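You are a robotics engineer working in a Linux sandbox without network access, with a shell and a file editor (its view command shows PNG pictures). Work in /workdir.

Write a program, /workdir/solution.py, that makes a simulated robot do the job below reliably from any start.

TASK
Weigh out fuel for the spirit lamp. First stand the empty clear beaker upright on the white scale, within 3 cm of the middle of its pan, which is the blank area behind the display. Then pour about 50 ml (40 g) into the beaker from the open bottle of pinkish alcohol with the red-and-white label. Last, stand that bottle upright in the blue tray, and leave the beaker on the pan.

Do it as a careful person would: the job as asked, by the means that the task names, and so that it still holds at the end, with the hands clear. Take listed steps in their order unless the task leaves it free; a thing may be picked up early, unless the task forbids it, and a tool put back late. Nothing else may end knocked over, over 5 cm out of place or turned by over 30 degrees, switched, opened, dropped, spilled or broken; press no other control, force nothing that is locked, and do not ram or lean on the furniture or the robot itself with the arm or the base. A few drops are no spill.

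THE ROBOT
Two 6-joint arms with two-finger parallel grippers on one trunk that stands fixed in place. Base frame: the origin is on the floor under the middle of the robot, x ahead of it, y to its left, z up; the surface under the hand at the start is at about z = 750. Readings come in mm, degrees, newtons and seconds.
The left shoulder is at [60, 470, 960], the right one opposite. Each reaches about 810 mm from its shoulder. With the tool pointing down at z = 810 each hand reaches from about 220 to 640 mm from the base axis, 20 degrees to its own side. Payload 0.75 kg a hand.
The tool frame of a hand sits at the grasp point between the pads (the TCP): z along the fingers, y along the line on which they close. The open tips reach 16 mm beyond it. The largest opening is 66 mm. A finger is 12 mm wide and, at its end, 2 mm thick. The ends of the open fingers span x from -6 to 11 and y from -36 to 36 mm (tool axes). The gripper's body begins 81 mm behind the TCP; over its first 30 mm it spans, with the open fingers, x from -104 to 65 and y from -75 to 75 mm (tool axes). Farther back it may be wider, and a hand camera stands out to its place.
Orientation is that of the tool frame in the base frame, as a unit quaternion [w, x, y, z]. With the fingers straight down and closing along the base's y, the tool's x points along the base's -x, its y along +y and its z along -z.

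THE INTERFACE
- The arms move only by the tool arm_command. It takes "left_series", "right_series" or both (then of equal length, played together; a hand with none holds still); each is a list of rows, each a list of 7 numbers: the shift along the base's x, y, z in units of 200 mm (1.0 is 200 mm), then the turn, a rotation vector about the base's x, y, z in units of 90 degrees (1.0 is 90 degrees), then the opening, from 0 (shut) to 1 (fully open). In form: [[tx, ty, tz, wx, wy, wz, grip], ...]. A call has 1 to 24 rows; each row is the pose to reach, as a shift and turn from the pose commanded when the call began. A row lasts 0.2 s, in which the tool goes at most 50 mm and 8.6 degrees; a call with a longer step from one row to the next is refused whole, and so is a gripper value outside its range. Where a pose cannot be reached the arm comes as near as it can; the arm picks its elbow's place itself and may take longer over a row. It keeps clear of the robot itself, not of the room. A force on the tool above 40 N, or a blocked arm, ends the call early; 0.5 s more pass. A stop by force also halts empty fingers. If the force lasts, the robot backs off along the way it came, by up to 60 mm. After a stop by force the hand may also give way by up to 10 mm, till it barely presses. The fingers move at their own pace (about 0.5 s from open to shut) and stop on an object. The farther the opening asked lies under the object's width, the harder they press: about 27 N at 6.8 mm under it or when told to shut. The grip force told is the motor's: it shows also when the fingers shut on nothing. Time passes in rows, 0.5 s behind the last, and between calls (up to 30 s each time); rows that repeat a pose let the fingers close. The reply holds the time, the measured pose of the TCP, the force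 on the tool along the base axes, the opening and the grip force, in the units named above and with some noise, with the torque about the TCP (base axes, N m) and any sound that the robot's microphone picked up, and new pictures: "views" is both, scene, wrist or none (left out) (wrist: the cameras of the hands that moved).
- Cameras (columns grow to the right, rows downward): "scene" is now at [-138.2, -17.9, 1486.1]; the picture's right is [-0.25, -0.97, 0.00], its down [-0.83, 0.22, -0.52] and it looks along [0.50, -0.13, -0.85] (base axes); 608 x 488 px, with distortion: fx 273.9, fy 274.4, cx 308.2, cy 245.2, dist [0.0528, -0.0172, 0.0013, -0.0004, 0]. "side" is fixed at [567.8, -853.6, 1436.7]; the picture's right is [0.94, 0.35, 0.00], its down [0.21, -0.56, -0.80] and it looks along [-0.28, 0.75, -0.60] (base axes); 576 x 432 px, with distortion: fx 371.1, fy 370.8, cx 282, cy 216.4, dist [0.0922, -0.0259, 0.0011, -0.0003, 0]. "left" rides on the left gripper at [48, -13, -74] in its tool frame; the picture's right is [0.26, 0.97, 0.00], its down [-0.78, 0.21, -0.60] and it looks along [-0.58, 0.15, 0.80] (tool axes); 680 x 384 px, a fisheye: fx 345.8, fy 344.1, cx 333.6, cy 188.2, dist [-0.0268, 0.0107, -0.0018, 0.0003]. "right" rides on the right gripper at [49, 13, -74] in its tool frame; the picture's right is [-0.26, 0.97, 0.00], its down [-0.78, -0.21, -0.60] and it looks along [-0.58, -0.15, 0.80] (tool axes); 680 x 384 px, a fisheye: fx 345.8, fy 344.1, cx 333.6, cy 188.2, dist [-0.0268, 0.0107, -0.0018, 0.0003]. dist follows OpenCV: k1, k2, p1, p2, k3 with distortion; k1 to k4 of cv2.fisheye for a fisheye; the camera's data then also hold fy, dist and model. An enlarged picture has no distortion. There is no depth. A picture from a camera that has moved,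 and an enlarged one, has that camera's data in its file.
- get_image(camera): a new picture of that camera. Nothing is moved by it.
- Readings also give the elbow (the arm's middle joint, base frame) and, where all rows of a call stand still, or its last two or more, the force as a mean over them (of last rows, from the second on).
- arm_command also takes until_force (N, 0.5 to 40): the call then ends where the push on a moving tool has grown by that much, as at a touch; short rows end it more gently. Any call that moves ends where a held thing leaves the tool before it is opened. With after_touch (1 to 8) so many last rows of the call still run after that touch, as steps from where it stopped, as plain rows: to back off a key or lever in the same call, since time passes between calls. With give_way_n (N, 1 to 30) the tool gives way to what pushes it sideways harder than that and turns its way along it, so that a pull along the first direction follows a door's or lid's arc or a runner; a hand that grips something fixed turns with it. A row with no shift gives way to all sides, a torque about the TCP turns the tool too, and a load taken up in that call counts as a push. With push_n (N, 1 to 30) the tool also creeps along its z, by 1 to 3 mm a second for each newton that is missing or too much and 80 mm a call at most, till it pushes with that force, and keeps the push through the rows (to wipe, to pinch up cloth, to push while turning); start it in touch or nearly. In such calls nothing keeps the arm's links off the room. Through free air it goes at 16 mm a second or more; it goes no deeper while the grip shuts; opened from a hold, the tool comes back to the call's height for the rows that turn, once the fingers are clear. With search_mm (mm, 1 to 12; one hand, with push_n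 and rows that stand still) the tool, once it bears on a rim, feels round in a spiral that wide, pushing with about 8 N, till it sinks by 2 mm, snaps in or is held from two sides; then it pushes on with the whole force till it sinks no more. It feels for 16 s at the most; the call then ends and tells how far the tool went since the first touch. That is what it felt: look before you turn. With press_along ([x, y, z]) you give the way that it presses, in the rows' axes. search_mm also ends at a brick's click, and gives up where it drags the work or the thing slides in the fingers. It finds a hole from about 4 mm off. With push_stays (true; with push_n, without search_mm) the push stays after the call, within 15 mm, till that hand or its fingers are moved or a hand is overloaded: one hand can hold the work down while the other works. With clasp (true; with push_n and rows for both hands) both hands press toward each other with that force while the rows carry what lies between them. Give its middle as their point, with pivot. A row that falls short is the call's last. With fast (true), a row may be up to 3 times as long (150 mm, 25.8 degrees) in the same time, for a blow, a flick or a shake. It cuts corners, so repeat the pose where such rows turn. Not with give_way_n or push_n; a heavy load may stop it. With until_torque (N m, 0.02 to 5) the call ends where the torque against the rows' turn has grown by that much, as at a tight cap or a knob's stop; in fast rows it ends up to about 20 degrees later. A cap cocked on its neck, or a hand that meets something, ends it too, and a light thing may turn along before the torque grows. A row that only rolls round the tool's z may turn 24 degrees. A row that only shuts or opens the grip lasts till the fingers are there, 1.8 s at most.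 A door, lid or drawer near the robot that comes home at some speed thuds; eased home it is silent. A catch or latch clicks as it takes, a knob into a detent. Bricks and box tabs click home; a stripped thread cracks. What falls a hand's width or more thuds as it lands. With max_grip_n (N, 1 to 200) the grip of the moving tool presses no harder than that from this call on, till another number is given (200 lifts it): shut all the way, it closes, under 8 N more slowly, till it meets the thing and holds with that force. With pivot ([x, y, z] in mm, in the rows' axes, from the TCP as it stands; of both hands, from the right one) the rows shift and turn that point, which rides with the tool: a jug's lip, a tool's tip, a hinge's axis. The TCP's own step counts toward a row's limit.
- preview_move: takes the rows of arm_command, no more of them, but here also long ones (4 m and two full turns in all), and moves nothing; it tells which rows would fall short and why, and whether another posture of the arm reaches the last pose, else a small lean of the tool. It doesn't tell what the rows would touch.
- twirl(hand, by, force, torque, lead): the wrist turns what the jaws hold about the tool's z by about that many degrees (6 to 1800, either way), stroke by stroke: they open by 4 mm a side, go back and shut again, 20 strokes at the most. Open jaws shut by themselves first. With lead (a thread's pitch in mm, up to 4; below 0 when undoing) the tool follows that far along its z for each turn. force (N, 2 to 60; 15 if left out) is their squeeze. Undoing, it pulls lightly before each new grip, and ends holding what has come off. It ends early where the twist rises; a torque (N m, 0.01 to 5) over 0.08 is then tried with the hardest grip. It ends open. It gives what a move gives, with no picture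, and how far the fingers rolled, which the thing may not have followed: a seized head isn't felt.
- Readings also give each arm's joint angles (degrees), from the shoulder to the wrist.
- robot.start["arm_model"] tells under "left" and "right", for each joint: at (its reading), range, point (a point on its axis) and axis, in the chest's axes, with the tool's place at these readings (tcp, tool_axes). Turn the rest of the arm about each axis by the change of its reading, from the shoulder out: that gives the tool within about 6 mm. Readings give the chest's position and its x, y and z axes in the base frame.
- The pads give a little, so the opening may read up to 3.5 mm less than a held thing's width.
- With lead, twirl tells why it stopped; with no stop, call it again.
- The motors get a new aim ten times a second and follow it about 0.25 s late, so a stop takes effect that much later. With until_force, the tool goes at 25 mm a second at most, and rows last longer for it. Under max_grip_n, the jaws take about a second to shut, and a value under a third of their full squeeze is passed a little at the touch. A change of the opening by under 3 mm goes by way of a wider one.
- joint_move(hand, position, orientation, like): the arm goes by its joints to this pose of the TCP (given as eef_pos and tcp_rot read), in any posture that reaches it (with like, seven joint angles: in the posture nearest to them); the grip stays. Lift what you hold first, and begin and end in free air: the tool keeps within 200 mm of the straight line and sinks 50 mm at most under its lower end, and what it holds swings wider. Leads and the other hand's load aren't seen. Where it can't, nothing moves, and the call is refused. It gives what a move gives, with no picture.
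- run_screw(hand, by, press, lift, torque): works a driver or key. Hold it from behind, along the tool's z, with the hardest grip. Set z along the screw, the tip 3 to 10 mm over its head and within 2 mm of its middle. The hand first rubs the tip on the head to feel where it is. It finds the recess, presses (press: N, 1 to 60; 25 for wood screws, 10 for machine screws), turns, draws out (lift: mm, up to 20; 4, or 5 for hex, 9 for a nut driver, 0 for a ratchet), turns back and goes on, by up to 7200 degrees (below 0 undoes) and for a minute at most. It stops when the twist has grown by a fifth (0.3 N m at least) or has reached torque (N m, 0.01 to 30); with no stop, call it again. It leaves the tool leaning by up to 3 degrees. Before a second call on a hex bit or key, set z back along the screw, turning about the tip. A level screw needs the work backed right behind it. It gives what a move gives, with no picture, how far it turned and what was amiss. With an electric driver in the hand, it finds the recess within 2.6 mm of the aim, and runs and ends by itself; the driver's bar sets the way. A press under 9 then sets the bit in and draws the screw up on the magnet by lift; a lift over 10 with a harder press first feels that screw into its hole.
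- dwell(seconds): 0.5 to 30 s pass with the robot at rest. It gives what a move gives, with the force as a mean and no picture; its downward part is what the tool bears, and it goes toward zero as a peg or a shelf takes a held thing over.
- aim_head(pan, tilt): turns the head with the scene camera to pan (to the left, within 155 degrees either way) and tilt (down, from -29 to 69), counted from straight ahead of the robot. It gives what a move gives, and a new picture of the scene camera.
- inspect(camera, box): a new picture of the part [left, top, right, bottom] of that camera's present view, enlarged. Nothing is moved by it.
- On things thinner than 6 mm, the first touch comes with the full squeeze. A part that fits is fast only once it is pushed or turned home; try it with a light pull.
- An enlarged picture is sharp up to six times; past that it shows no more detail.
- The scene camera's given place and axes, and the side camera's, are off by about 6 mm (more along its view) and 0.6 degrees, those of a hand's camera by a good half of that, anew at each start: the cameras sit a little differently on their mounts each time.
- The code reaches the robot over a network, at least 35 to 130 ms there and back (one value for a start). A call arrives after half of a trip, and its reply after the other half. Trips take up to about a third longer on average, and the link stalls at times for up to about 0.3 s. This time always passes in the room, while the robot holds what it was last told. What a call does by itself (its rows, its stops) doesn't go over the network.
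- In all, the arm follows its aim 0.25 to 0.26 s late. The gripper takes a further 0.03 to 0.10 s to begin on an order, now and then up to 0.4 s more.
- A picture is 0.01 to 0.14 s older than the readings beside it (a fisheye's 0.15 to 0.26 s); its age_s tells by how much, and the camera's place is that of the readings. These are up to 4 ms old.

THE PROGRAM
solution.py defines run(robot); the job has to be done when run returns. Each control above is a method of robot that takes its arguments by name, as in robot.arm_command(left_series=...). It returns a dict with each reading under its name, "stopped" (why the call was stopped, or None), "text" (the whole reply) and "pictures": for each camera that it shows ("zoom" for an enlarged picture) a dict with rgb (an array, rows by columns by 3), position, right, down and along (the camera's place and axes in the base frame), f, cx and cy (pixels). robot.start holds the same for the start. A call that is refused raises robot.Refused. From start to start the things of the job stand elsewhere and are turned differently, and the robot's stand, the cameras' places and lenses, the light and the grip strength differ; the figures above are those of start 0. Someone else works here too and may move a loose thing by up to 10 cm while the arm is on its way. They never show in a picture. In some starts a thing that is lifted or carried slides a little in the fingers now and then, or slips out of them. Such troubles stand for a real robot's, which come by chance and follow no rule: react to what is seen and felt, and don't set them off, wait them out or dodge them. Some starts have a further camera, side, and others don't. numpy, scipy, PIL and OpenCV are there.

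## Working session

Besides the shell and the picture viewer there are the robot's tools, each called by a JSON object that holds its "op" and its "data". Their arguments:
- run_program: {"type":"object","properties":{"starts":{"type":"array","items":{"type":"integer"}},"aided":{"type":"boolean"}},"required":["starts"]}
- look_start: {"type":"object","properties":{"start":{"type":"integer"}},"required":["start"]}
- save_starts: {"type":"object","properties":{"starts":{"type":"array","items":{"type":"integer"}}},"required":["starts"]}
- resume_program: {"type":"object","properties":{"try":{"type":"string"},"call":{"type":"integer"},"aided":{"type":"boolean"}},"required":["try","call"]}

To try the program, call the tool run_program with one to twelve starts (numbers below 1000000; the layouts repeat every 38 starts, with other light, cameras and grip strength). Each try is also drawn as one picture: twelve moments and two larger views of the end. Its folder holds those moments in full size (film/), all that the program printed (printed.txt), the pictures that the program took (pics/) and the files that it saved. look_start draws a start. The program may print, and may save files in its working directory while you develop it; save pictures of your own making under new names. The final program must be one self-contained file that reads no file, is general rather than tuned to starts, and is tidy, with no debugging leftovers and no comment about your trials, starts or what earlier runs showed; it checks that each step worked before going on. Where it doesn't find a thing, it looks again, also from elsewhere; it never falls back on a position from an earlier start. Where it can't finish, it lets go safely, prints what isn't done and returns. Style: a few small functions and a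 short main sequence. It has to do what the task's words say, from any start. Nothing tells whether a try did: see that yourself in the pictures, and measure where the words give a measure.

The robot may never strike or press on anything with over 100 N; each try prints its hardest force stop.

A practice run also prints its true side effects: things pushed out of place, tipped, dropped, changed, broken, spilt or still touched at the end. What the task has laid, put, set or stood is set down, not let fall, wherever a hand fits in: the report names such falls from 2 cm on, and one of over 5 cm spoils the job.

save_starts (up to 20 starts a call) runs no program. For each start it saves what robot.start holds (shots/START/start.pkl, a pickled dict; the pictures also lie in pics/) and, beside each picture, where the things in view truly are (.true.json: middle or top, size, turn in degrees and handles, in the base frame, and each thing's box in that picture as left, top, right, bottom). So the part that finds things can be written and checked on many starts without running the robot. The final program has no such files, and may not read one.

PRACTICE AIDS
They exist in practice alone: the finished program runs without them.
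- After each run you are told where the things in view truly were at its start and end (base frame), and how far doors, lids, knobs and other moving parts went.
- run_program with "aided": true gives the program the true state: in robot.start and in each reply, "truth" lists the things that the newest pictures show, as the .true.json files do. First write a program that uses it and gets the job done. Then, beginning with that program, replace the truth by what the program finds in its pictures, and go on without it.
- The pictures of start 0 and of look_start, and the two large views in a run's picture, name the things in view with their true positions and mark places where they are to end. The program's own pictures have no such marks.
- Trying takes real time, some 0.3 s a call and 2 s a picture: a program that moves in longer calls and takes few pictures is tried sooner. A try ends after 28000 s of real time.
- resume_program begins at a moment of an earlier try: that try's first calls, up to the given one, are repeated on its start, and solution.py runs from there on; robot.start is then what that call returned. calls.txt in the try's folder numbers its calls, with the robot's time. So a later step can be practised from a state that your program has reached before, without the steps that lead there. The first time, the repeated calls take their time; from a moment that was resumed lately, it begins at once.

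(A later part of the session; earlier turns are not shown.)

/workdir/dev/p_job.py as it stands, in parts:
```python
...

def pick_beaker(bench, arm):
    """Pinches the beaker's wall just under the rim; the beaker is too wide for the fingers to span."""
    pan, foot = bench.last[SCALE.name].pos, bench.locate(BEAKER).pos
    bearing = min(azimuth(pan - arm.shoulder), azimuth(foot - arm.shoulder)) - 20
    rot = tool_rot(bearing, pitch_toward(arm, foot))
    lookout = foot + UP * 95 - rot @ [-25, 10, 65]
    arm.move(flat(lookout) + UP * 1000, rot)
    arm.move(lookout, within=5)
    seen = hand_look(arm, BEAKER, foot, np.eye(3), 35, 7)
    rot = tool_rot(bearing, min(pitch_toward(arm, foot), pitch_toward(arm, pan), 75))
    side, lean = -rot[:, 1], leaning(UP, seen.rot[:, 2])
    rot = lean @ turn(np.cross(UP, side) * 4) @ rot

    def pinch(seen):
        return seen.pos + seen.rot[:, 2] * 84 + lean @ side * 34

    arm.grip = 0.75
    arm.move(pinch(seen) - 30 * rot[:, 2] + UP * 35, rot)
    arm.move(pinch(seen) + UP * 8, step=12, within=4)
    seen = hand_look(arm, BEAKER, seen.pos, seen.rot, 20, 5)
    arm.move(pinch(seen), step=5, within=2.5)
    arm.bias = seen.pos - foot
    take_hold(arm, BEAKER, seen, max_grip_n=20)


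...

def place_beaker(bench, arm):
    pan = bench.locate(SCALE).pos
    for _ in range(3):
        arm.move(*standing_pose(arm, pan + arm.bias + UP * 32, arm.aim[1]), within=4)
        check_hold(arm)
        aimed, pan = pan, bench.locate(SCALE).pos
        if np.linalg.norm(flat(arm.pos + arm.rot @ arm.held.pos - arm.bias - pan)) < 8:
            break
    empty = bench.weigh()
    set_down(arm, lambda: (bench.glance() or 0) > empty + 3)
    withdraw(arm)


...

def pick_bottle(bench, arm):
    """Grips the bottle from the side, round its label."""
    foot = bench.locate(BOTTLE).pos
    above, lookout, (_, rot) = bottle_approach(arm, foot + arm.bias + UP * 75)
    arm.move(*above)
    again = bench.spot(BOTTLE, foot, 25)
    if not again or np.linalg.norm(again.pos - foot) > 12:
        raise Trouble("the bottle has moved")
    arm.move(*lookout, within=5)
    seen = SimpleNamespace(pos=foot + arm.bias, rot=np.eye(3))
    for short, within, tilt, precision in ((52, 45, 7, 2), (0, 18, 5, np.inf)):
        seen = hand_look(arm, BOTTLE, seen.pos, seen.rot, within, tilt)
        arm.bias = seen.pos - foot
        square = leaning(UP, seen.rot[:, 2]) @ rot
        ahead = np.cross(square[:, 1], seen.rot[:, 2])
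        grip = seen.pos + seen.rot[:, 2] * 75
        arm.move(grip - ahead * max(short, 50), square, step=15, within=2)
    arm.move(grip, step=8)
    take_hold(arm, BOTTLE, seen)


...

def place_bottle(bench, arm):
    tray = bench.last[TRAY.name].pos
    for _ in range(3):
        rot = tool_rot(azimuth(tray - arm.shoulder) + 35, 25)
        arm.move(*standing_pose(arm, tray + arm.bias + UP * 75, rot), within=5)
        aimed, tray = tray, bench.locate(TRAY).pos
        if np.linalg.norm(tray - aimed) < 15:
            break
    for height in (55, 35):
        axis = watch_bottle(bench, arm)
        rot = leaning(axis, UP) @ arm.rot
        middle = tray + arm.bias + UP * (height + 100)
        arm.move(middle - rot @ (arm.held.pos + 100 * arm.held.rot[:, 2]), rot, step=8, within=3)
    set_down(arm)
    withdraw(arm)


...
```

```bash
cd /workdir/runs && head -24 010_start7/trace.txt | cut -c1-200; echo; grep -v "spot\|preview\|can_follow" 010_start6/trace.txt | cut -c1-190 | sed 's/pick_beaker/pk/; s/place_beaker/plk/; s/pick_bottle/pb/; s/place_bottle/plb/' | awk '/grams/{printf " g=%s", $3; next}{printf "\n%s",$0}' | cut -c1-170
```

```text
#1 2.0 [change_posture] l [329.9, 469.4, 1109.7] off [ 42.  434.6  60.6] gap 66.0 Fz 7.3 TRUE [488.0, 109.0, 798.0] tilt 0 foot 750.0 
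#2 3.6 [change_posture] r [328.6, -492.5, 1109.4] off [  -6.2 -240.8   -3.5] gap 66.0 Fz 9.3 TRUE [343.0, -286.0, 829.0] tilt 0 foot 750.0 
#3 7.3 [change_posture] r [423.0, -501.2, 1018.0] off [ 97.6  -8.  -97.5] gap 66.0 Fz 9.9 TRUE [343.0, -286.0, 829.0] tilt 0 foot 750.0 
#4 8.4 [__init__/turn_head]  
     #5 fit __init__/locate/spot scale 1.06 [464.  -95.3 765.8] tilt 0.0 err [-4.  -4.3 -2.2]
     #6 fit __init__/locate/spot scale 1.08 [463.2 -95.7 765.6] tilt 0.0 err [-4.8 -4.7 -2.4]
     #7 fit beaker_on_pan/locate/spot scale 1.08 [461.4 -95.1 768.7] tilt 0.0 err [-6.6 -4.1  0.7]
     #8 fit beaker_on_pan/locate/spot scale 1.09 [461.4 -95.4 768. ] tilt 0.0 err [-6.6 -4.4  0. ]
     #9 fit beaker_on_pan/locate/spot beaker 0.78 [478.6 104.2 757.5] tilt 0.0 err [-9.4 -4.8  7. ]
     #10 fit beaker_on_pan/locate/spot beaker 0.81 [479.6 104.2 755.6] tilt 0.0 err [-8.4 -4.8  5.1]
     #11 fit pick_beaker/locate/spot beaker 0.81 [479.5 104.3 756.3] tilt 0.0 err [-8.5 -4.7  5.8]
     #12 fit pick_beaker/locate/spot beaker 0.81 [479.6 104.3 755.6] tilt 0.0 err [-8.4 -4.7  5.1]
#13 17.7 [pick_beaker/move] l [464.1, 138.9, 998.8] off [-0.2 -0.9 -1.2] gap 66.0 Fz -5.2 TRUE [488.0, 109.0, 798.0] tilt 0 foot 750.0 
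#14 19.0 [pick_beaker/move] l [464.0, 137.9, 902.8] off [-0.3 -1.9 -0.1] gap 66.0 Fz 5.7 TRUE [488.0, 109.0, 798.0] tilt 0 foot 750.0 
#15  [pick_beaker/hand_look]  ['taken']
     #15 fit pick_beaker/hand_look beaker 0.70 [492.6 110.5 750. ] tilt 2.5 err [ 2.5  1.9 -0.5]
#16 21.4 [pick_beaker/move] l [448.6, 121.3, 888.8] off [-0.2  1.8 -2.2] gap 49.9 Fz -4.3 TRUE [488.0, 109.0, 798.0] tilt 0 foot 750.0 
#17 23.0 [pick_beaker/move] l [457.8, 103.1, 842.1] off [1.6 0.8 1.5] gap 49.9 Fz 4.1 TRUE [488.0, 109.0, 798.0] tilt 0 foot 750.0 
#18  [pick_beaker/hand_look]  ['taken']
     #18 fit pick_beaker/hand_look beaker 0.25 [488.8 115.7 746.8] tilt 2.0 err [-0.6  5.9 -3.8]
#19  [pick_beaker/hand_look]  ['taken']
     #19 fit pick_beaker/hand_look beaker 0.23 [489.7 112.5 749.7] tilt 3.3 err [-0.6  4.9 -0.9]
#20 25.1 [withdraw/set_grip] l [458.0, 102.6, 842.0] off [1.8 0.3 1.4] gap 66.0 Fz 3.0 TRUE [488.0, 109.0, 798.0] tilt 0 foot 750.0 
#21 27.5 [withdraw/move] l [439.2, 144.4, 911.6] off [ 0.3  1.9 -3.6] gap 66.0 Fz -5.4 TRUE [488.0, 109.0, 798.0] tilt 0 foot 750.0 


#1 2.0 [change_posture] l [329.8, 469.0, 1109.2] off [ 48.6 398.4  58.7] gap 66.0 Fz 7.1 TRUE [406.0, 188.0, 798.0] tilt 0 foot 750.0 
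#2 3.8 [change_posture] r [328.4, -493.2, 1109.5] off [  17.1 -323.7   13.7] gap 66.0 Fz 9.4 TRUE [334.0, -189.0, 829.0] tilt 0 foot 750.0 
     MOVED bagged cast [701.0, -675.0, 796.0] [693.0, -684.0, 765.0] -70.0
#3 7.5 [change_posture] r [423.0, -501.7, 1017.3] off [ 97.7  -8.4 -98.2] gap 66.0 Fz 9.7 TRUE [334.0, -189.0, 829.0] tilt 0 foot 750.0 
     MOVED bagged cast [693.0, -684.0, 765.0] [701.0, -675.0, 796.0] 60.0
     MOVED bagged cast [701.0, -675.0, 796.0] [693.0, -684.0, 765.0] -70.0
#4 8.7 [__init__/turn_head]  
     MOVED bagged cast [693.0, -684.0, 765.0] [701.0, -675.0, 796.0] 60.0
     MOVED bagged cast [701.0, -675.0, 796.0] [693.0, -684.0, 765.0] -70.0
     MOVED bagged cast [693.0, -684.0, 765.0] [701.0, -675.0, 796.0] 60.0
     MOVED bagged cast [701.0, -675.0, 796.0] [693.0, -684.0, 765.0] -70.0
     MOVED bagged cast [693.0, -684.0, 765.0] [701.0, -675.0, 796.0] 60.0
     MOVED bagged cast [701.0, -675.0, 796.0] [693.0, -684.0, 765.0] -70.0
     MOVED bagged cast [693.0, -684.0, 765.0] [701.0, -675.0, 796.0] 60.0
     MOVED bagged cast [701.0, -675.0, 796.0] [693.0, -684.0, 765.0] -70.0
     MOVED bagged cast [693.0, -684.0, 765.0] [701.0, -675.0, 796.0] 60.0
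     MOVED bagged cast [701.0, -675.0, 796.0] [693.0, -684.0, 765.0] -70.0
     MOVED bagged cast [693.0, -684.0, 765.0] [701.0, -675.0, 796.0] 60.0
     MOVED bagged cast [701.0, -675.0, 796.0] [693.0, -684.0, 765.0] -70.0
     MOVED bagged cast [693.0, -684.0, 765.0] [701.0, -675.0, 796.0] 60.0
     MOVED bagged cast [701.0, -675.0, 796.0] [693.0, -684.0, 765.0] -70.0
     MOVED bagged cast [693.0, -684.0, 765.0] [701.0, -675.0, 796.0] 60.0
     MOVED bagged cast [701.0, -675.0, 796.0] [693.0, -684.0, 765.0] -70.0
     MOVED bagged cast [693.0, -684.0, 765.0] [701.0, -675.0, 796.0] 60.0
     MOVED bagged cast [701.0, -675.0, 796.0] [693.0, -684.0, 765.0] -70.0
     MOVED bagged cast [693.0, -684.0, 765.0] [701.0, -675.0, 796.0] 60.0
     MOVED bagged cast [701.0, -675.0, 796.0] [693.0, -684.0, 765.0] -70.0
#15 18.9 [pk/move] l [387.1, 218.5, 1001.8] off [ 0.4 -1.9  1.8] gap 66.0 Fz -3.9 TRUE [406.0, 188.0, 798.0] tilt 0 foot 750.0 
#16 20.2 [pk/move] l [388.1, 222.1, 907.1] off [1.4 1.7 2.4] gap 66.0 Fz 7.0 TRUE [406.0, 188.0, 798.0] tilt 0 foot 750.0 
#17  [pk/hand_look]  ['taken']
     #17 fit pk/hand_look beaker 0.68 [411.3 185.  745.5] tilt 2.4 err [ 3.7 -4.  -5. ]
#18 21.6 [pk/move] l [371.5, 183.2, 890.7] off [ 0.9  1.  -1.3] gap 50.0 Fz -3.5 TRUE [406.0, 188.0, 798.0] tilt 0 foot 750.0 
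#19 23.2 [pk/move] l [374.2, 177.0, 834.5] off [-1.1  1.3 -1.6] gap 50.0 Fz 6.3 TRUE [406.0, 188.0, 798.0] tilt 0 foot 750.0 
#20  [pk/hand_look]  ['taken']
     #20 fit pk/hand_look beaker 0.59 [410.7 180.7 748.8] tilt 2.2 err [ 3.1 -8.1 -1.7]
#21 24.8 [pk/move] l [374.8, 172.4, 830.1] off [ 0.1  0.5 -1.4] gap 50.0 Fz 3.9 TRUE [406.0, 188.0, 798.0] tilt 0 foot 750.0 
#22 26.1 [pk/take_hold/set_grip] l [375.2, 171.7, 829.4] off [ 0.5 -0.2 -2.1] gap 2.4 Fz 0.6 TRUE [409.0, 183.0, 800.0] tilt 4 foot 749.0 
#23  [pk/take_hold/check_hold/hand_look]  ['taken']
     #23 fit pk/take_hold/check_hold/hand_look beaker 0.50 [416.7 175.6 750.4] tilt 5.0 err [ 3.6 -8.3 -2.3]
#24 28.4 [pk/take_hold/move] l [374.1, 171.6, 879.6] off [-0.6 -0.3 -1.9] gap 2.4 Fz -9.5 TRUE [407.0, 183.0, 849.0] tilt 4 foot 800.0 
#25  [pk/take_hold/check_hold/hand_look]  ['taken']
     #25 fit pk/take_hold/check_hold/hand_look beaker 0.47 [415.  175.  800.4] tilt 4.7 err [ 4.2 -8.8 -1.2]
#28 32.4 [plk/move] l [338.9, -18.3, 876.5] off [-2.2  2.7 -4.6] gap 2.4 Fz -1.7 TRUE [370.0, -6.0, 845.0] tilt 1 foot 796.0 
#29 33.2 [plk/move] l [339.7, -21.6, 879.0] off [-1.4 -0.6 -2.1] gap 2.4 Fz -1.3 TRUE [371.0, -10.0, 847.0] tilt 1 foot 799.0 
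#30  [plk/check_hold/hand_look]  ['taken']
     #30 fit plk/check_hold/hand_look beaker 0.48 [374.2 -18.5 796.7] tilt 0.4 err [ 3.4 -8.7 -2.8] g=0
#34 37.0 [plk/set_down/move] l [340.5, -20.5, 869.9] off [-0.6  0.5 -1.2] gap 2.4 Fz 5.0 TRUE [371.0, -9.0, 838.0] tilt 1 foot 790.0  g=0
#36 37.9 [plk/set_down] l [339.8, -19.7, 864.5] off [-1.3  1.3 -3.6] gap 2.4 Fz 2.0 TRUE [371.0, -8.0, 833.0] tilt 1 foot 784.0  g=0
#38 38.7 [plk/set_down] l [340.6, -20.2, 862.7] off [-0.5  0.8 -2.4] gap 2.4 Fz 2.2 TRUE [371.0, -8.0, 831.0] tilt 1 foot 782.0  g=0
#40 39.5 [plk/set_down] l [341.5, -21.9, 863.3] off [ 0.4 -0.9  1.2] gap 2.4 Fz -4.5 TRUE [373.0, -10.0, 831.0] tilt 1 foot 783.0  g=0
#42 40.4 [plk/set_down] l [342.3, -21.6, 858.8] off [ 1.2 -0.6 -0.3] gap 2.4 Fz 4.7 TRUE [373.0, -10.0, 827.0] tilt 1 foot 779.0  g=0
#44 41.4 [plk/set_down] l [341.8, -21.1, 855.2] off [ 0.7 -0.1 -0.9] gap 2.4 Fz 5.5 TRUE [373.0, -9.0, 823.0] tilt 1 foot 775.0  g=0
#46 42.2 [plk/set_down] l [341.8, -21.1, 851.6] off [ 0.7 -0.1 -1.5] gap 2.4 Fz 5.5 TRUE [373.0, -9.0, 820.0] tilt 1 foot 771.0  g=0
#48 43.0 [plk/set_down] l [341.9, -21.2, 848.8] off [ 0.8 -0.2 -1.3] gap 2.4 Fz 4.7 TRUE [373.0, -9.0, 817.0] tilt 1 foot 769.0  g=0
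#50 43.9 [plk/set_down] l [342.1, -21.7, 847.8] off [ 1.  -0.7  0.7] gap 2.4 Fz 7.6 TRUE [373.0, -10.0, 816.0] tilt 1 foot 768.0  g=191
#52 45.3 [plk/set_down/set_grip] l [341.2, -21.5, 845.1] off [ 0.1 -0.5 -2. ] gap 66.0 Fz 3.2 TRUE [373.0, -10.0, 816.0] tilt 0 foot 768.0 
#53 47.7 [plk/withdraw/move] l [336.3, -6.1, 935.8] off [ 0.3 -1.1  0.8] gap 66.0 Fz -8.0 TRUE [373.0, -10.0, 816.0] tilt 0 foot 768.0 
#54 48.9 [plk/withdraw/move] l [336.3, -4.2, 1017.6] off [ 0.3  0.8 -2.4] gap 66.0 Fz -7.8 TRUE [373.0, -10.0, 816.0] tilt 0 foot 768.0 
     MOVED bagged cast [693.0, -684.0, 765.0] [701.0, -675.0, 796.0] 60.0
     MOVED bagged cast [701.0, -675.0, 796.0] [693.0, -684.0, 765.0] -70.0
#55 50.8 [plk/withdraw/change_posture] l [331.5, 468.7, 1109.6] off [ -4.5 473.7  89.6] gap 66.0 Fz 6.3 TRUE [373.0, -10.0, 816.0] tilt 0 foot 768.0 
     MOVED bagged cast [693.0, -684.0, 765.0] [701.0, -675.0, 796.0] 60.0
     MOVED bagged cast [701.0, -675.0, 796.0] [693.0, -684.0, 765.0] -70.0
     MOVED bagged cast [693.0, -684.0, 765.0] [701.0, -675.0, 796.0] 60.0
     MOVED bagged cast [701.0, -675.0, 796.0] [693.0, -684.0, 765.0] -70.0
     MOVED bagged cast [693.0, -684.0, 765.0] [701.0, -675.0, 796.0] 60.0
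     MOVED bagged cast [701.0, -675.0, 796.0] [693.0, -684.0, 765.0] -70.0
     MOVED bagged cast [693.0, -684.0, 765.0] [701.0, -675.0, 796.0] 60.0
     MOVED bagged cast [701.0, -675.0, 796.0] [693.0, -684.0, 765.0] -70.0
     MOVED bagged cast [693.0, -684.0, 765.0] [701.0, -675.0, 796.0] 60.0
     MOVED bagged cast [701.0, -675.0, 796.0] [693.0, -684.0, 765.0] -70.0
     MOVED bagged cast [693.0, -684.0, 765.0] [701.0, -675.0, 796.0] 60.0
     MOVED bagged cast [701.0, -675.0, 796.0] [693.0, -684.0, 765.0] -70.0 g=30
     MOVED bagged cast [693.0, -684.0, 765.0] [701.0, -675.0, 796.0] 60.0
     MOVED bagged cast [701.0, -675.0, 796.0] [693.0, -684.0, 765.0] -70.0 g=30
     MOVED bagged cast [693.0, -684.0, 765.0] [701.0, -675.0, 796.0] 60.0
     MOVED bagged cast [701.0, -675.0, 796.0] [693.0, -684.0, 765.0] -70.0
     MOVED bagged cast [693.0, -684.0, 765.0] [701.0, -675.0, 796.0] 60.0
     MOVED bagged cast [701.0, -675.0, 796.0] [693.0, -684.0, 765.0] -70.0
     MOVED bagged cast [693.0, -684.0, 765.0] [701.0, -675.0, 796.0] 60.0
     MOVED bagged cast [701.0, -675.0, 796.0] [693.0, -684.0, 765.0] -70.0
     MOVED bagged cast [693.0, -684.0, 765.0] [701.0, -675.0, 796.0] 60.0
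     MOVED bagged cast [701.0, -675.0, 796.0] [693.0, -684.0, 765.0] -70.0
     MOVED bagged cast [693.0, -684.0, 765.0] [701.0, -675.0, 796.0] 60.0
     MOVED bagged cast [701.0, -675.0, 796.0] [693.0, -684.0, 765.0] -70.0
     MOVED bagged cast [693.0, -684.0, 765.0] [701.0, -675.0, 796.0] 60.0
     MOVED bagged cast [701.0, -675.0, 796.0] [693.0, -684.0, 765.0] -70.0
     MOVED bagged cast [693.0, -684.0, 765.0] [701.0, -675.0, 796.0] 60.0
     MOVED bagged cast [701.0, -675.0, 796.0] [693.0, -684.0, 765.0] -70.0
     MOVED bagged cast [693.0, -684.0, 765.0] [701.0, -675.0, 796.0] 60.0
     MOVED bagged cast [701.0, -675.0, 796.0] [693.0, -684.0, 765.0] -70.0
     MOVED bagged cast [693.0, -684.0, 765.0] [701.0, -675.0, 796.0] 60.0
     MOVED bagged cast [701.0, -675.0, 796.0] [693.0, -684.0, 765.0] -70.0
     MOVED bagged cast [693.0, -684.0, 765.0] [701.0, -675.0, 796.0] 60.0
     MOVED bagged cast [701.0, -675.0, 796.0] [693.0, -684.0, 765.0] -70.0
     MOVED bagged cast [693.0, -684.0, 765.0] [701.0, -675.0, 796.0] 60.0
     MOVED bagged cast [701.0, -675.0, 796.0] [693.0, -684.0, 765.0] -70.0
     MOVED bagged cast [693.0, -684.0, 765.0] [701.0, -675.0, 796.0] 60.0
     MOVED bagged cast [701.0, -675.0, 796.0] [693.0, -684.0, 765.0] -70.0
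     MOVED bagged cast [693.0, -684.0, 765.0] [701.0, -675.0, 796.0] 60.0
     MOVED bagged cast [701.0, -675.0, 796.0] [693.0, -684.0, 765.0] -70.0
     MOVED bagged cast [693.0, -684.0, 765.0] [701.0, -675.0, 796.0] 60.0
     MOVED bagged cast [701.0, -675.0, 796.0] [693.0, -684.0, 765.0] -70.0
     MOVED bagged cast [693.0, -684.0, 765.0] [701.0, -675.0, 796.0] 60.0
     MOVED bagged cast [701.0, -675.0, 796.0] [693.0, -684.0, 765.0] -70.0
     MOVED bagged cast [693.0, -684.0, 765.0] [701.0, -675.0, 796.0] 60.0
     MOVED bagged cast [701.0, -675.0, 796.0] [693.0, -684.0, 765.0] -70.0
#79 65.1 [pb/move] r [293.3, -267.9, 1000.9] off [-1.4  0.9  0.9] gap 66.0 Fz -0.6 TRUE [334.0, -189.0, 829.0] tilt 0 foot 750.0 
#81 68.0 [pb/move] r [298.3, -269.4, 846.4] off [ 3.6 -0.6  1.4] gap 66.0 Fz 9.5 TRUE [334.0, -189.0, 829.0] tilt 0 foot 750.0 
#82  [pb/hand_look]  ['taken']
     #82 fit pb/hand_look bottle 0.42 [ 296.1 -174.4  744.7] tilt 2.9 err [-33.9  15.1  -5.4]
#83 70.8 [pb/move] r [274.7, -219.3, 820.6] off [ 0.8 -0.3 -0.6] gap 66.0 Fz 10.1 TRUE [334.0, -189.0, 829.0] tilt 0 foot 750.0 
#84  [pb/hand_look]  ['taken']
     #84 fit pb/hand_look bottle 0.63 [ 300.7 -173.1  744.6] tilt 3.0 err [-29.2  16.1  -5.5]
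#85 72.8 [pb/move] r [278.7, -216.6, 820.3] off [-0.9 -0.4 -0.6] gap 66.0 Fz -14.1 TRUE [334.0, -189.0, 829.0] tilt 0 foot 750.0 
#86 74.8 [pb/move] r [305.2, -171.7, 821.3] off [0.6 1.2 1.8] gap 66.0 Fz 7.4 TRUE [336.0, -174.0, 830.0] tilt 2 foot 749.0 
#87 76.5 [pb/take_hold/set_grip] r [305.3, -171.0, 821.2] off [0.7 1.9 1.7] gap 54.2 Fz 10.3 TRUE [332.0, -170.0, 830.0] tilt 2 foot 749.0 
#88  [pb/take_hold/check_hold/hand_look]  ['taken']
     #88 fit pb/take_hold/check_hold/hand_look bottle 0.48 [ 304.5 -161.1  745.6] tilt 2.1 err [-26.8  11.8  -5.4]
#89 79.8 [pb/take_hold/move] r [304.8, -173.0, 866.2] off [ 0.2 -0.1 -3.3] gap 54.2 Fz -16.0 TRUE [330.0, -171.0, 876.0] tilt 1 foot 796.0 
#90  [pb/take_hold/check_hold/hand_look]  ['taken']
     #90 fit pb/take_hold/check_hold/hand_look bottle 0.48 [ 303.7 -163.1  790.3] tilt 2.1 err [-25.5  10.8  -6.8]
#91 82.6 [pour/move] r [378.1, -112.4, 864.1] off [-2.4 -2.1 -5.4] gap 54.2 Fz 4.3 TRUE [401.0, -108.0, 877.0] tilt 3 foot 796.0 
#92 84.0 [pour/move] r [378.9, -109.8, 968.2] off [-1.6  0.5 -0.4] gap 54.2 Fz -11.3 TRUE [397.0, -104.0, 984.0] tilt 4 foot 902.0 
#93  [pour/watch_bottle/check_hold/hand_look]  ['taken']
     #93 fit pour/watch_bottle/check_hold/hand_look bottle 0.48 [381.1 -98.1 892.9] tilt 3.1 err [-20.    7.4 -12.2]
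     #94 fit pour/watch_bottle bottle 0.76 [ 408.1 -102.3  904.4] tilt 3.4 err [ 6.9 -0.5 -1.7]
#99 91.4 [pour/move] r [440.4, -2.7, 957.4] off [-0.4  1.5 -5.4] gap 54.2 Fz 0.7 TRUE [458.0, 2.0, 972.0] tilt 2 foot 892.0 
#100 94.6 [pour] r [442.7, -6.0, 912.1] off [ 1.9 -1.8 -0.7] gap 54.2 Fz 3.0 TRUE [454.0, 0.0, 922.0] tilt 60 foot 849.0 
#101  [pour/watch_bottle/check_hold/hand_look]  ['taken']
     #101 fit pour/watch_bottle/check_hold/hand_look bottle 0.49 [506.   -5.7 868. ] tilt 61.1 err [-16.5   3.7 -15.8]
     #102 fit pour/watch_bottle bottle 0.58 [524.7  -8.4 880.9] tilt 60.6 err [ 2.5  1.4 -1.3]
#103 98.5 [pour/move] r [445.3, -10.0, 909.5] off [-2.   1.  -0.3] gap 54.2 Fz 2.6 TRUE [457.0, -4.0, 920.0] tilt 61 foot 847.0 
#104  [pour/watch_bottle/check_hold/hand_look]  ['taken']
     #104 fit pour/watch_bottle/check_hold/hand_look bottle 0.49 [509.3  -8.8 866.1] tilt 61.6 err [-16.7   3.3 -15.4]
     #105 fit pour/watch_bottle bottle 0.61 [528.3 -11.6 879.2] tilt 61.3 err [ 3.5  0.9 -1.8]
#106 102.8 [pour] r [445.2, -11.5, 907.1] off [-2.1 -0.5 -2.7] gap 54.2 Fz 3.8 TRUE [456.0, -6.0, 916.0] tilt 68 foot 850.0  g=30 g=30
#109 103.7 [pour/trickle] r [445.4, -11.6, 907.1] off [-1.9 -0.6 -2.7] gap 54.2 Fz 2.9 TRUE [456.0, -6.0, 916.0] tilt 70 foot 851.0  g=30
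#111 104.5 [pour/trickle] r [444.9, -11.8, 906.1] off [-2.4 -0.8 -3.7] gap 54.2 Fz 1.8 TRUE [455.0, -6.0, 915.0] tilt 71 foot 851.0  g=30
#113 105.5 [pour/trickle] r [445.2, -11.9, 906.4] off [-2.1 -0.9 -3.4] gap 54.2 Fz 3.1 TRUE [455.0, -6.0, 915.0] tilt 72 foot 852.0  g=30
#115 106.3 [pour/trickle] r [444.8, -11.9, 905.8] off [-2.5 -0.9 -4. ] gap 54.2 Fz 2.5 TRUE [455.0, -6.0, 914.0] tilt 72 foot 853.0  g=30
#117 107.2 [pour/trickle] r [444.9, -11.8, 906.2] off [-2.4 -0.8 -3.6] gap 54.2 Fz 3.4 TRUE [455.0, -6.0, 914.0] tilt 73 foot 854.0  g=30
#119 108.0 [pour/trickle] r [444.6, -12.0, 905.7] off [-2.7 -1.  -4.1] gap 54.2 Fz 1.7 TRUE [455.0, -6.0, 913.0] tilt 74 foot 854.0  g=30
#121 109.0 [pour/trickle] r [445.6, -11.9, 906.3] off [-1.7 -0.9 -3.5] gap 54.2 Fz 2.1 TRUE [455.0, -6.0, 914.0] tilt 76 foot 856.0  g=30
#123 109.8 [pour/trickle] r [445.6, -12.0, 906.0] off [-1.7 -1.  -3.8] gap 54.2 Fz 2.4 TRUE [455.0, -6.0, 914.0] tilt 77 foot 857.0  g=30
#125 110.7 [pour/trickle] r [444.8, -12.1, 905.1] off [-2.5 -1.1 -4.7] gap 54.2 Fz 2.3 TRUE [455.0, -7.0, 912.0] tilt 77 foot 857.0  g=30
#127 111.5 [pour/trickle] r [445.3, -12.0, 905.6] off [-2.  -1.  -4.2] gap 54.2 Fz 2.4 TRUE [455.0, -7.0, 913.0] tilt 79 foot 858.0  g=30
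#129 112.3 [pour/trickle] r [444.9, -12.1, 905.0] off [-2.4 -1.1 -4.8] gap 54.2 Fz 0.3 TRUE [455.0, -7.0, 912.0] tilt 79 foot 859.0  g=30
#131 113.2 [pour/trickle] r [444.7, -12.4, 904.3] off [-2.6 -1.4 -5.5] gap 54.2 Fz 0.5 TRUE [455.0, -7.0, 911.0] tilt 80 foot 859.0  g=30
#133 114.0 [pour/trickle] r [445.1, -12.4, 904.6] off [-2.2 -1.4 -5.2] gap 54.2 Fz 3.0 TRUE [455.0, -7.0, 911.0] tilt 82 foot 861.0  g=30
#135 114.8 [pour/trickle] r [445.7, -12.3, 904.8] off [-1.6 -1.3 -5. ] gap 54.2 Fz 2.6 TRUE [455.0, -7.0, 911.0] tilt 83 foot 862.0  g=31
#137 115.7 [pour/trickle] r [445.1, -12.6, 904.0] off [-2.2 -1.6 -5.8] gap 54.1 Fz -0.6 TRUE [455.0, -8.0, 910.0] tilt 83 foot 862.0  g=35
#139 116.6 [pour/trickle] r [444.4, -12.4, 903.1] off [-2.9 -1.4 -6.7] gap 54.1 Fz 1.9 TRUE [454.0, -8.0, 909.0] tilt 84 foot 861.0  g=39
#141 117.5 [pour/trickle] r [445.5, -13.3, 903.2] off [-1.8 -2.3 -6.6] gap 54.1 Fz 1.2 TRUE [455.0, -8.0, 909.0] tilt 84 foot 862.0  g=42
#143 118.3 [pour/trickle] r [445.5, -13.3, 903.1] off [-1.8 -2.3 -6.7] gap 54.1 Fz 0.9 TRUE [455.0, -8.0, 909.0] tilt 85 foot 863.0  g=46
#145 119.2 [pour/trickle] r [445.5, -13.3, 903.0] off [-1.8 -2.3 -6.8] gap 54.1 Fz 1.3 TRUE [455.0, -8.0, 909.0] tilt 86 foot 864.0  g=50
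#147 120.0 [pour/trickle] r [445.4, -13.2, 903.0] off [-1.9 -2.2 -6.8] gap 54.1 Fz 0.4 TRUE [455.0, -8.0, 909.0] tilt 86 foot 864.0  g=55
#149 120.9 [pour/trickle] r [445.4, -13.2, 902.9] off [-1.9 -2.2 -6.9] gap 54.1 Fz 0.6 TRUE [455.0, -8.0, 909.0] tilt 86 foot 864.0  g=59
#151 121.7 [pour/trickle] r [445.4, -13.2, 902.9] off [-1.9 -2.2 -6.9] gap 54.1 Fz 0.4 TRUE [455.0, -8.0, 908.0] tilt 86 foot 864.0  g=62
#153 122.6 [pour/trickle] r [445.4, -13.2, 902.8] off [-1.9 -2.2 -7. ] gap 54.1 Fz 0.9 TRUE [455.0, -8.0, 908.0] tilt 86 foot 864.0  g=64
#155 123.4 [pour/trickle] r [445.4, -13.2, 902.8] off [-1.9 -2.2 -7. ] gap 54.1 Fz -0.2 TRUE [455.0, -8.0, 908.0] tilt 86 foot 864.0  g=67
#157 124.2 [pour/trickle] r [445.3, -13.1, 902.7] off [-2.  -2.1 -7.1] gap 54.1 Fz 1.4 TRUE [455.0, -8.0, 908.0] tilt 86 foot 864.0  g=68
#159 125.1 [pour/trickle] r [445.3, -13.1, 902.7] off [-2.  -2.1 -7.1] gap 54.0 Fz -0.4 TRUE [455.0, -8.0, 908.0] tilt 86 foot 864.0  g=70
#161 126.4 [pour/trickle] r [445.2, -12.8, 903.1] off [-2.1 -1.8 -6.7] gap 54.0 Fz 2.7 TRUE [456.0, -7.0, 912.0] tilt 68 foot 846.0 
#162 128.0 [pour]   g=69 g=69
#165 131.7 [pour] r [444.3, -9.4, 958.0] off [-2.5  1.3 -1.4] gap 54.0 Fz -9.7 TRUE [462.0, -5.0, 973.0] tilt 3 foot 893.0 
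#166 133.3 [pour/move] r [399.0, -125.9, 963.4] off [-0.2  0.4  4. ] gap 54.0 Fz -7.1 TRUE [417.0, -121.0, 979.0] tilt 4 foot 898.0 
     MOVED bagged cast [693.0, -684.0, 765.0] [797.0, -578.0, 787.0] -89.0
     MOVED bagged cast [797.0, -578.0, 787.0] [850.0, -571.0, 845.0] -86.0
#167 135.6 [plb/move] r [555.7, -308.3, 895.1] off [ 0.6 -0.4  3.3] gap 54.0 Fz 3.2 TRUE [575.0, -312.0, 910.0] tilt 4 foot 828.0 
     MOVED bagged cast [850.0, -571.0, 845.0] [815.0, -496.0, 807.0] 90.0
     MOVED bagged cast [815.0, -496.0, 807.0] [797.0, -578.0, 787.0] -89.0
     MOVED bagged cast [797.0, -578.0, 787.0] [850.0, -571.0, 845.0] -86.0
     MOVED bagged cast [850.0, -571.0, 845.0] [815.0, -491.0, 845.0] -88.0
     MOVED bagged cast [815.0, -491.0, 845.0] [797.0, -578.0, 787.0] -89.0
#170  [plb/watch_bottle/check_hold/hand_look]  ['taken']
     #170 fit plb/watch_bottle/check_hold/hand_look bottle 0.54 [ 557.5 -293.8  819.9] tilt 1.0 err [-18.5  16.8 -11.1]
     MOVED bagged cast [797.0, -578.0, 787.0] [815.0, -491.0, 845.0] -88.0
     MOVED bagged cast [815.0, -491.0, 845.0] [815.0, -496.0, 807.0] 90.0
     #171 fit plb/watch_bottle bottle 0.85 [ 589.2 -307.9  831. ] tilt 4.0 err [10.1  0.5 -0.2]
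     MOVED bagged cast [815.0, -496.0, 807.0] [815.0, -491.0, 845.0] -88.0
     MOVED bagged cast [815.0, -491.0, 845.0] [815.0, -496.0, 807.0] 90.0
#172 140.4 [plb/move] r [546.0, -297.4, 873.5] off [-0.9 -1.6 -0.7] gap 54.0 Fz 2.2 TRUE [566.0, -300.0, 886.0] tilt 1 foot 807.0 
     MOVED bagged cast [815.0, -496.0, 807.0] [815.0, -491.0, 845.0] -88.0
     MOVED bagged cast [815.0, -491.0, 845.0] [815.0, -496.0, 807.0] 90.0
#173  [plb/watch_bottle/check_hold/hand_look]  ['taken']
     #173 fit plb/watch_bottle/check_hold/hand_look bottle 0.53 [ 543.9 -287.3  797.5] tilt 3.3 err [-18.5  15.6  -9.6]
     MOVED bagged cast [815.0, -496.0, 807.0] [815.0, -491.0, 845.0] -88.0
     MOVED bagged cast [815.0, -491.0, 845.0] [797.0, -578.0, 787.0] -89.0
     #174 fit plb/watch_bottle bottle 0.80 [ 575.1 -300.3  805.5] tilt 0.9 err [10.3 -0.7 -0.5]
     MOVED bagged cast [797.0, -578.0, 787.0] [815.0, -491.0, 845.0] -88.0
     MOVED bagged cast [815.0, -491.0, 845.0] [797.0, -578.0, 787.0] -89.0
#175 144.1 [plb/move] r [546.4, -296.0, 856.0] off [-0.8  0.5 -1. ] gap 54.0 Fz 4.6 TRUE [567.0, -299.0, 868.0] tilt 1 foot 788.0 
     MOVED bagged cast [797.0, -578.0, 787.0] [815.0, -491.0, 845.0] -88.0
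     MOVED bagged cast [815.0, -491.0, 845.0] [797.0, -578.0, 787.0] -89.0
#176 145.4 [plb/set_down/move] r [547.4, -296.0, 847.1] off [0.2 0.5 0.1] gap 54.0 Fz 5.3 TRUE [568.0, -300.0, 859.0] tilt 1 foot 780.0 
     MOVED bagged cast [797.0, -578.0, 787.0] [815.0, -491.0, 845.0] -88.0
     MOVED bagged cast [815.0, -491.0, 845.0] [797.0, -578.0, 787.0] -89.0
#177 146.1 [plb/set_down] r [547.1, -296.6, 844.0] off [-0.1 -0.1 -0. ] gap 54.0 Fz 4.7 TRUE [568.0, -301.0, 856.0] tilt 1 foot 776.0 
     MOVED bagged cast [797.0, -578.0, 787.0] [815.0, -491.0, 845.0] -88.0
     MOVED bagged cast [815.0, -491.0, 845.0] [797.0, -578.0, 787.0] -89.0
#178 146.9 [plb/set_down] r [547.0, -297.1, 840.4] off [-0.2 -0.6 -0.6] gap 54.0 Fz 6.4 TRUE [568.0, -301.0, 852.0] tilt 1 foot 773.0 
     MOVED bagged cast [797.0, -578.0, 787.0] [815.0, -491.0, 845.0] -88.0
     MOVED bagged cast [815.0, -491.0, 845.0] [797.0, -578.0, 787.0] -89.0
#179 147.7 [plb/set_down] r [547.1, -296.8, 837.4] off [-0.1 -0.3 -0.6] gap 54.0 Fz 5.7 TRUE [568.0, -301.0, 849.0] tilt 1 foot 769.0 
     MOVED bagged cast [797.0, -578.0, 787.0] [815.0, -491.0, 845.0] -88.0
     MOVED bagged cast [815.0, -491.0, 845.0] [797.0, -578.0, 787.0] -89.0
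#180 148.4 [plb/set_down] r [547.0, -297.1, 834.5] off [-0.2 -0.6 -0.5] gap 54.0 Fz 6.0 TRUE [568.0, -301.0, 846.0] tilt 1 foot 767.0 
     MOVED bagged cast [797.0, -578.0, 787.0] [815.0, -491.0, 845.0] -88.0
     MOVED bagged cast [815.0, -491.0, 845.0] [797.0, -578.0, 787.0] -89.0
#181 149.2 [plb/set_down] r [547.0, -297.1, 832.0] off [-0.2 -0.6 -0. ] gap 54.0 Fz 6.6 TRUE [568.0, -301.0, 843.0] tilt 1 foot 764.0 
     MOVED bagged cast [797.0, -578.0, 787.0] [815.0, -491.0, 845.0] -88.0
     MOVED bagged cast [815.0, -491.0, 845.0] [797.0, -578.0, 787.0] -89.0
#182 149.9 [plb/set_down] r [547.8, -297.0, 828.8] off [ 0.6 -0.5 -0.2] gap 54.0 Fz 6.5 TRUE [569.0, -301.0, 840.0] tilt 1 foot 761.0 
     MOVED bagged cast [797.0, -578.0, 787.0] [815.0, -491.0, 845.0] -88.0
     MOVED bagged cast [815.0, -491.0, 845.0] [797.0, -578.0, 787.0] -89.0
#183 150.7 [plb/set_down] r [547.6, -297.0, 825.9] off [ 0.4 -0.5 -0.1] gap 54.0 Fz 5.1 TRUE [569.0, -301.0, 837.0] tilt 1 foot 758.0 
     MOVED bagged cast [797.0, -578.0, 787.0] [815.0, -491.0, 845.0] -88.0
     MOVED bagged cast [815.0, -491.0, 845.0] [797.0, -578.0, 787.0] -89.0
#184 151.5 [plb/set_down] r [547.4, -297.4, 822.5] off [ 0.2 -0.9 -0.5] gap 54.0 Fz 6.0 TRUE [569.0, -302.0, 834.0] tilt 1 foot 754.0 
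     MOVED bagged cast [797.0, -578.0, 787.0] [815.0, -491.0, 845.0] -88.0
     MOVED bagged cast [815.0, -491.0, 845.0] [797.0, -578.0, 787.0] -89.0
#185 152.2 [plb/set_down] r [548.5, -297.2, 822.0] off [ 1.3 -0.7  2. ] gap 54.0 Fz 8.0 TRUE [570.0, -301.0, 833.0] tilt 1 foot 754.0 
     MOVED bagged cast [797.0, -578.0, 787.0] [815.0, -491.0, 845.0] -88.0
     MOVED bagged cast [815.0, -491.0, 845.0] [797.0, -578.0, 787.0] -89.0
#186 153.0 [plb/set_down] r [549.4, -296.6, 821.9] off [ 2.2 -0.1  4.9] gap 54.0 Fz 7.7 TRUE [571.0, -301.0, 833.0] tilt 1 foot 754.0 
     MOVED bagged cast [797.0, -578.0, 787.0] [815.0, -491.0, 845.0] -88.0
     MOVED bagged cast [815.0, -491.0, 845.0] [797.0, -578.0, 787.0] -89.0
#187 153.8 [plb/set_down] r [549.7, -296.4, 821.7] off [2.5 0.1 7.7] gap 54.0 Fz 12.9 TRUE [571.0, -301.0, 833.0] tilt 1 foot 754.0 
     MOVED bagged cast [797.0, -578.0, 787.0] [815.0, -491.0, 845.0] -88.0
     MOVED bagged cast [815.0, -491.0, 845.0] [797.0, -578.0, 787.0] -89.0
#188 155.0 [plb/set_down/set_grip] r [547.5, -296.5, 814.6] off [ 0.3 -0.   0.6] gap 66.0 Fz 7.0 TRUE [571.0, -302.0, 833.0] tilt 0 foot 754.0 
     MOVED bagged cast [797.0, -578.0, 787.0] [815.0, -491.0, 845.0] -88.0
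     MOVED bagged cast [815.0, -491.0, 845.0] [797.0, -578.0, 787.0] -89.0
     MOVED bagged cast [797.0, -578.0, 787.0] [701.0, -675.0, 796.0] 60.0
#189 157.3 [plb/withdraw/move] r [514.0, -347.1, 867.6] off [ 3.1 -0.3  1.2] gap 66.0 Fz -10.1 TRUE [571.0, -302.0, 833.0] tilt 0 foot 754.0 
     MOVED bagged cast [701.0, -675.0, 796.0] [815.0, -491.0, 845.0] -88.0
     MOVED bagged cast [815.0, -491.0, 845.0] [797.0, -578.0, 787.0] -89.0
#190 159.1 [plb/withdraw/move] r [509.5, -347.6, 1019.9] off [-1.4 -0.8 -0.1] gap 66.0 Fz -9.1 TRUE [571.0, -302.0, 833.0] tilt 0 foot 754.0 
     MOVED bagged cast [797.0, -578.0, 787.0] [701.0, -675.0, 796.0] 60.0
     MOVED bagged cast [701.0, -675.0, 796.0] [693.0, -684.0, 765.0] -70.0
#191 161.9 [plb/withdraw/change_posture] r [424.4, -500.7, 1009.1] off [ -86.5 -153.9  -10.9] gap 66.0 Fz -9.3 TRUE [571.0, -302.0, 833.0] tilt 0 foot 754.0 
     MOVED bagged cast [693.0, -684.0, 765.0] [701.0, -675.0, 796.0] 60.0
     MOVED bagged cast [701.0, -675.0, 796.0] [693.0, -684.0, 765.0] -70.0
     MOVED bagged cast [693.0, -684.0, 765.0] [701.0, -675.0, 796.0] 60.0
     MOVED bagged cast [701.0, -675.0, 796.0] [693.0, -684.0, 765.0] -70.0
     MOVED bagged cast [693.0, -684.0, 765.0] [701.0, -675.0, 796.0] 60.0
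     MOVED bagged cast [701.0, -675.0, 796.0] [693.0, -684.0, 765.0] -70.0
     MOVED bagged cast [693.0, -684.0, 765.0] [701.0, -675.0, 796.0] 60.0
     MOVED bagged cast [701.0, -675.0, 796.0] [693.0, -684.0, 765.0] -70.0
     MOVED bagged cast [693.0, -684.0, 765.0] [701.0, -675.0, 796.0] 60.0
     MOVED bagged cast [701.0, -675.0, 796.0] [693.0, -684.0, 765.0] -70.0 g=69
     MOVED bagged cast [693.0, -684.0, 765.0] [701.0, -675.0, 796.0] 60.0
     MOVED bagged cast [701.0, -675.0, 796.0] [693.0, -684.0, 765.0] -70.0
     MOVED bagged cast [693.0, -684.0, 765.0] [701.0, -675.0, 796.0] 60.0
     MOVED bagged cast [701.0, -675.0, 796.0] [693.0, -684.0, 765.0] -70.0
     MOVED bagged cast [693.0, -684.0, 765.0] [701.0, -675.0, 796.0] 60.0
     MOVED bagged cast [701.0, -675.0, 796.0] [693.0, -684.0, 765.0] -70.0
     MOVED bagged cast [693.0, -684.0, 765.0] [701.0, -675.0, 796.0] 60.0
     MOVED bagged cast [701.0, -675.0, 796.0] [693.0, -684.0, 765.0] -70.0
     MOVED bagged cast [693.0, -684.0, 765.0] [701.0, -675.0, 796.0] 60.0
     MOVED bagged cast [701.0, -675.0, 796.0] [693.0, -684.0, 765.0] -70.0
     MOVED bagged cast [693.0, -684.0, 765.0] [701.0, -675.0, 796.0] 60.0
     MOVED bagged cast [701.0, -675.0, 796.0] [693.0, -684.0, 765.0] -70.0
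     MOVED bagged cast [693.0, -684.0, 765.0] [701.0, -675.0, 796.0] 60.0
     MOVED bagged cast [701.0, -675.0, 796.0] [693.0, -684.0, 765.0] -70.0
     MOVED bagged cast [693.0, -684.0, 765.0] [701.0, -675.0, 796.0] 60.0
     MOVED bagged cast [701.0, -675.0, 796.0] [693.0, -684.0, 765.0] -70.0
     MOVED bagged cast [693.0, -684.0, 765.0] [701.0, -675.0, 796.0] 60.0
     MOVED bagged cast [701.0, -675.0, 796.0] [693.0, -684.0, 765.0] -70.0
     MOVED bagged cast [693.0, -684.0, 765.0] [701.0, -675.0, 796.0] 60.0
     MOVED bagged cast [701.0, -675.0, 796.0] [693.0, -684.0, 765.0] -70.0 g=69
```

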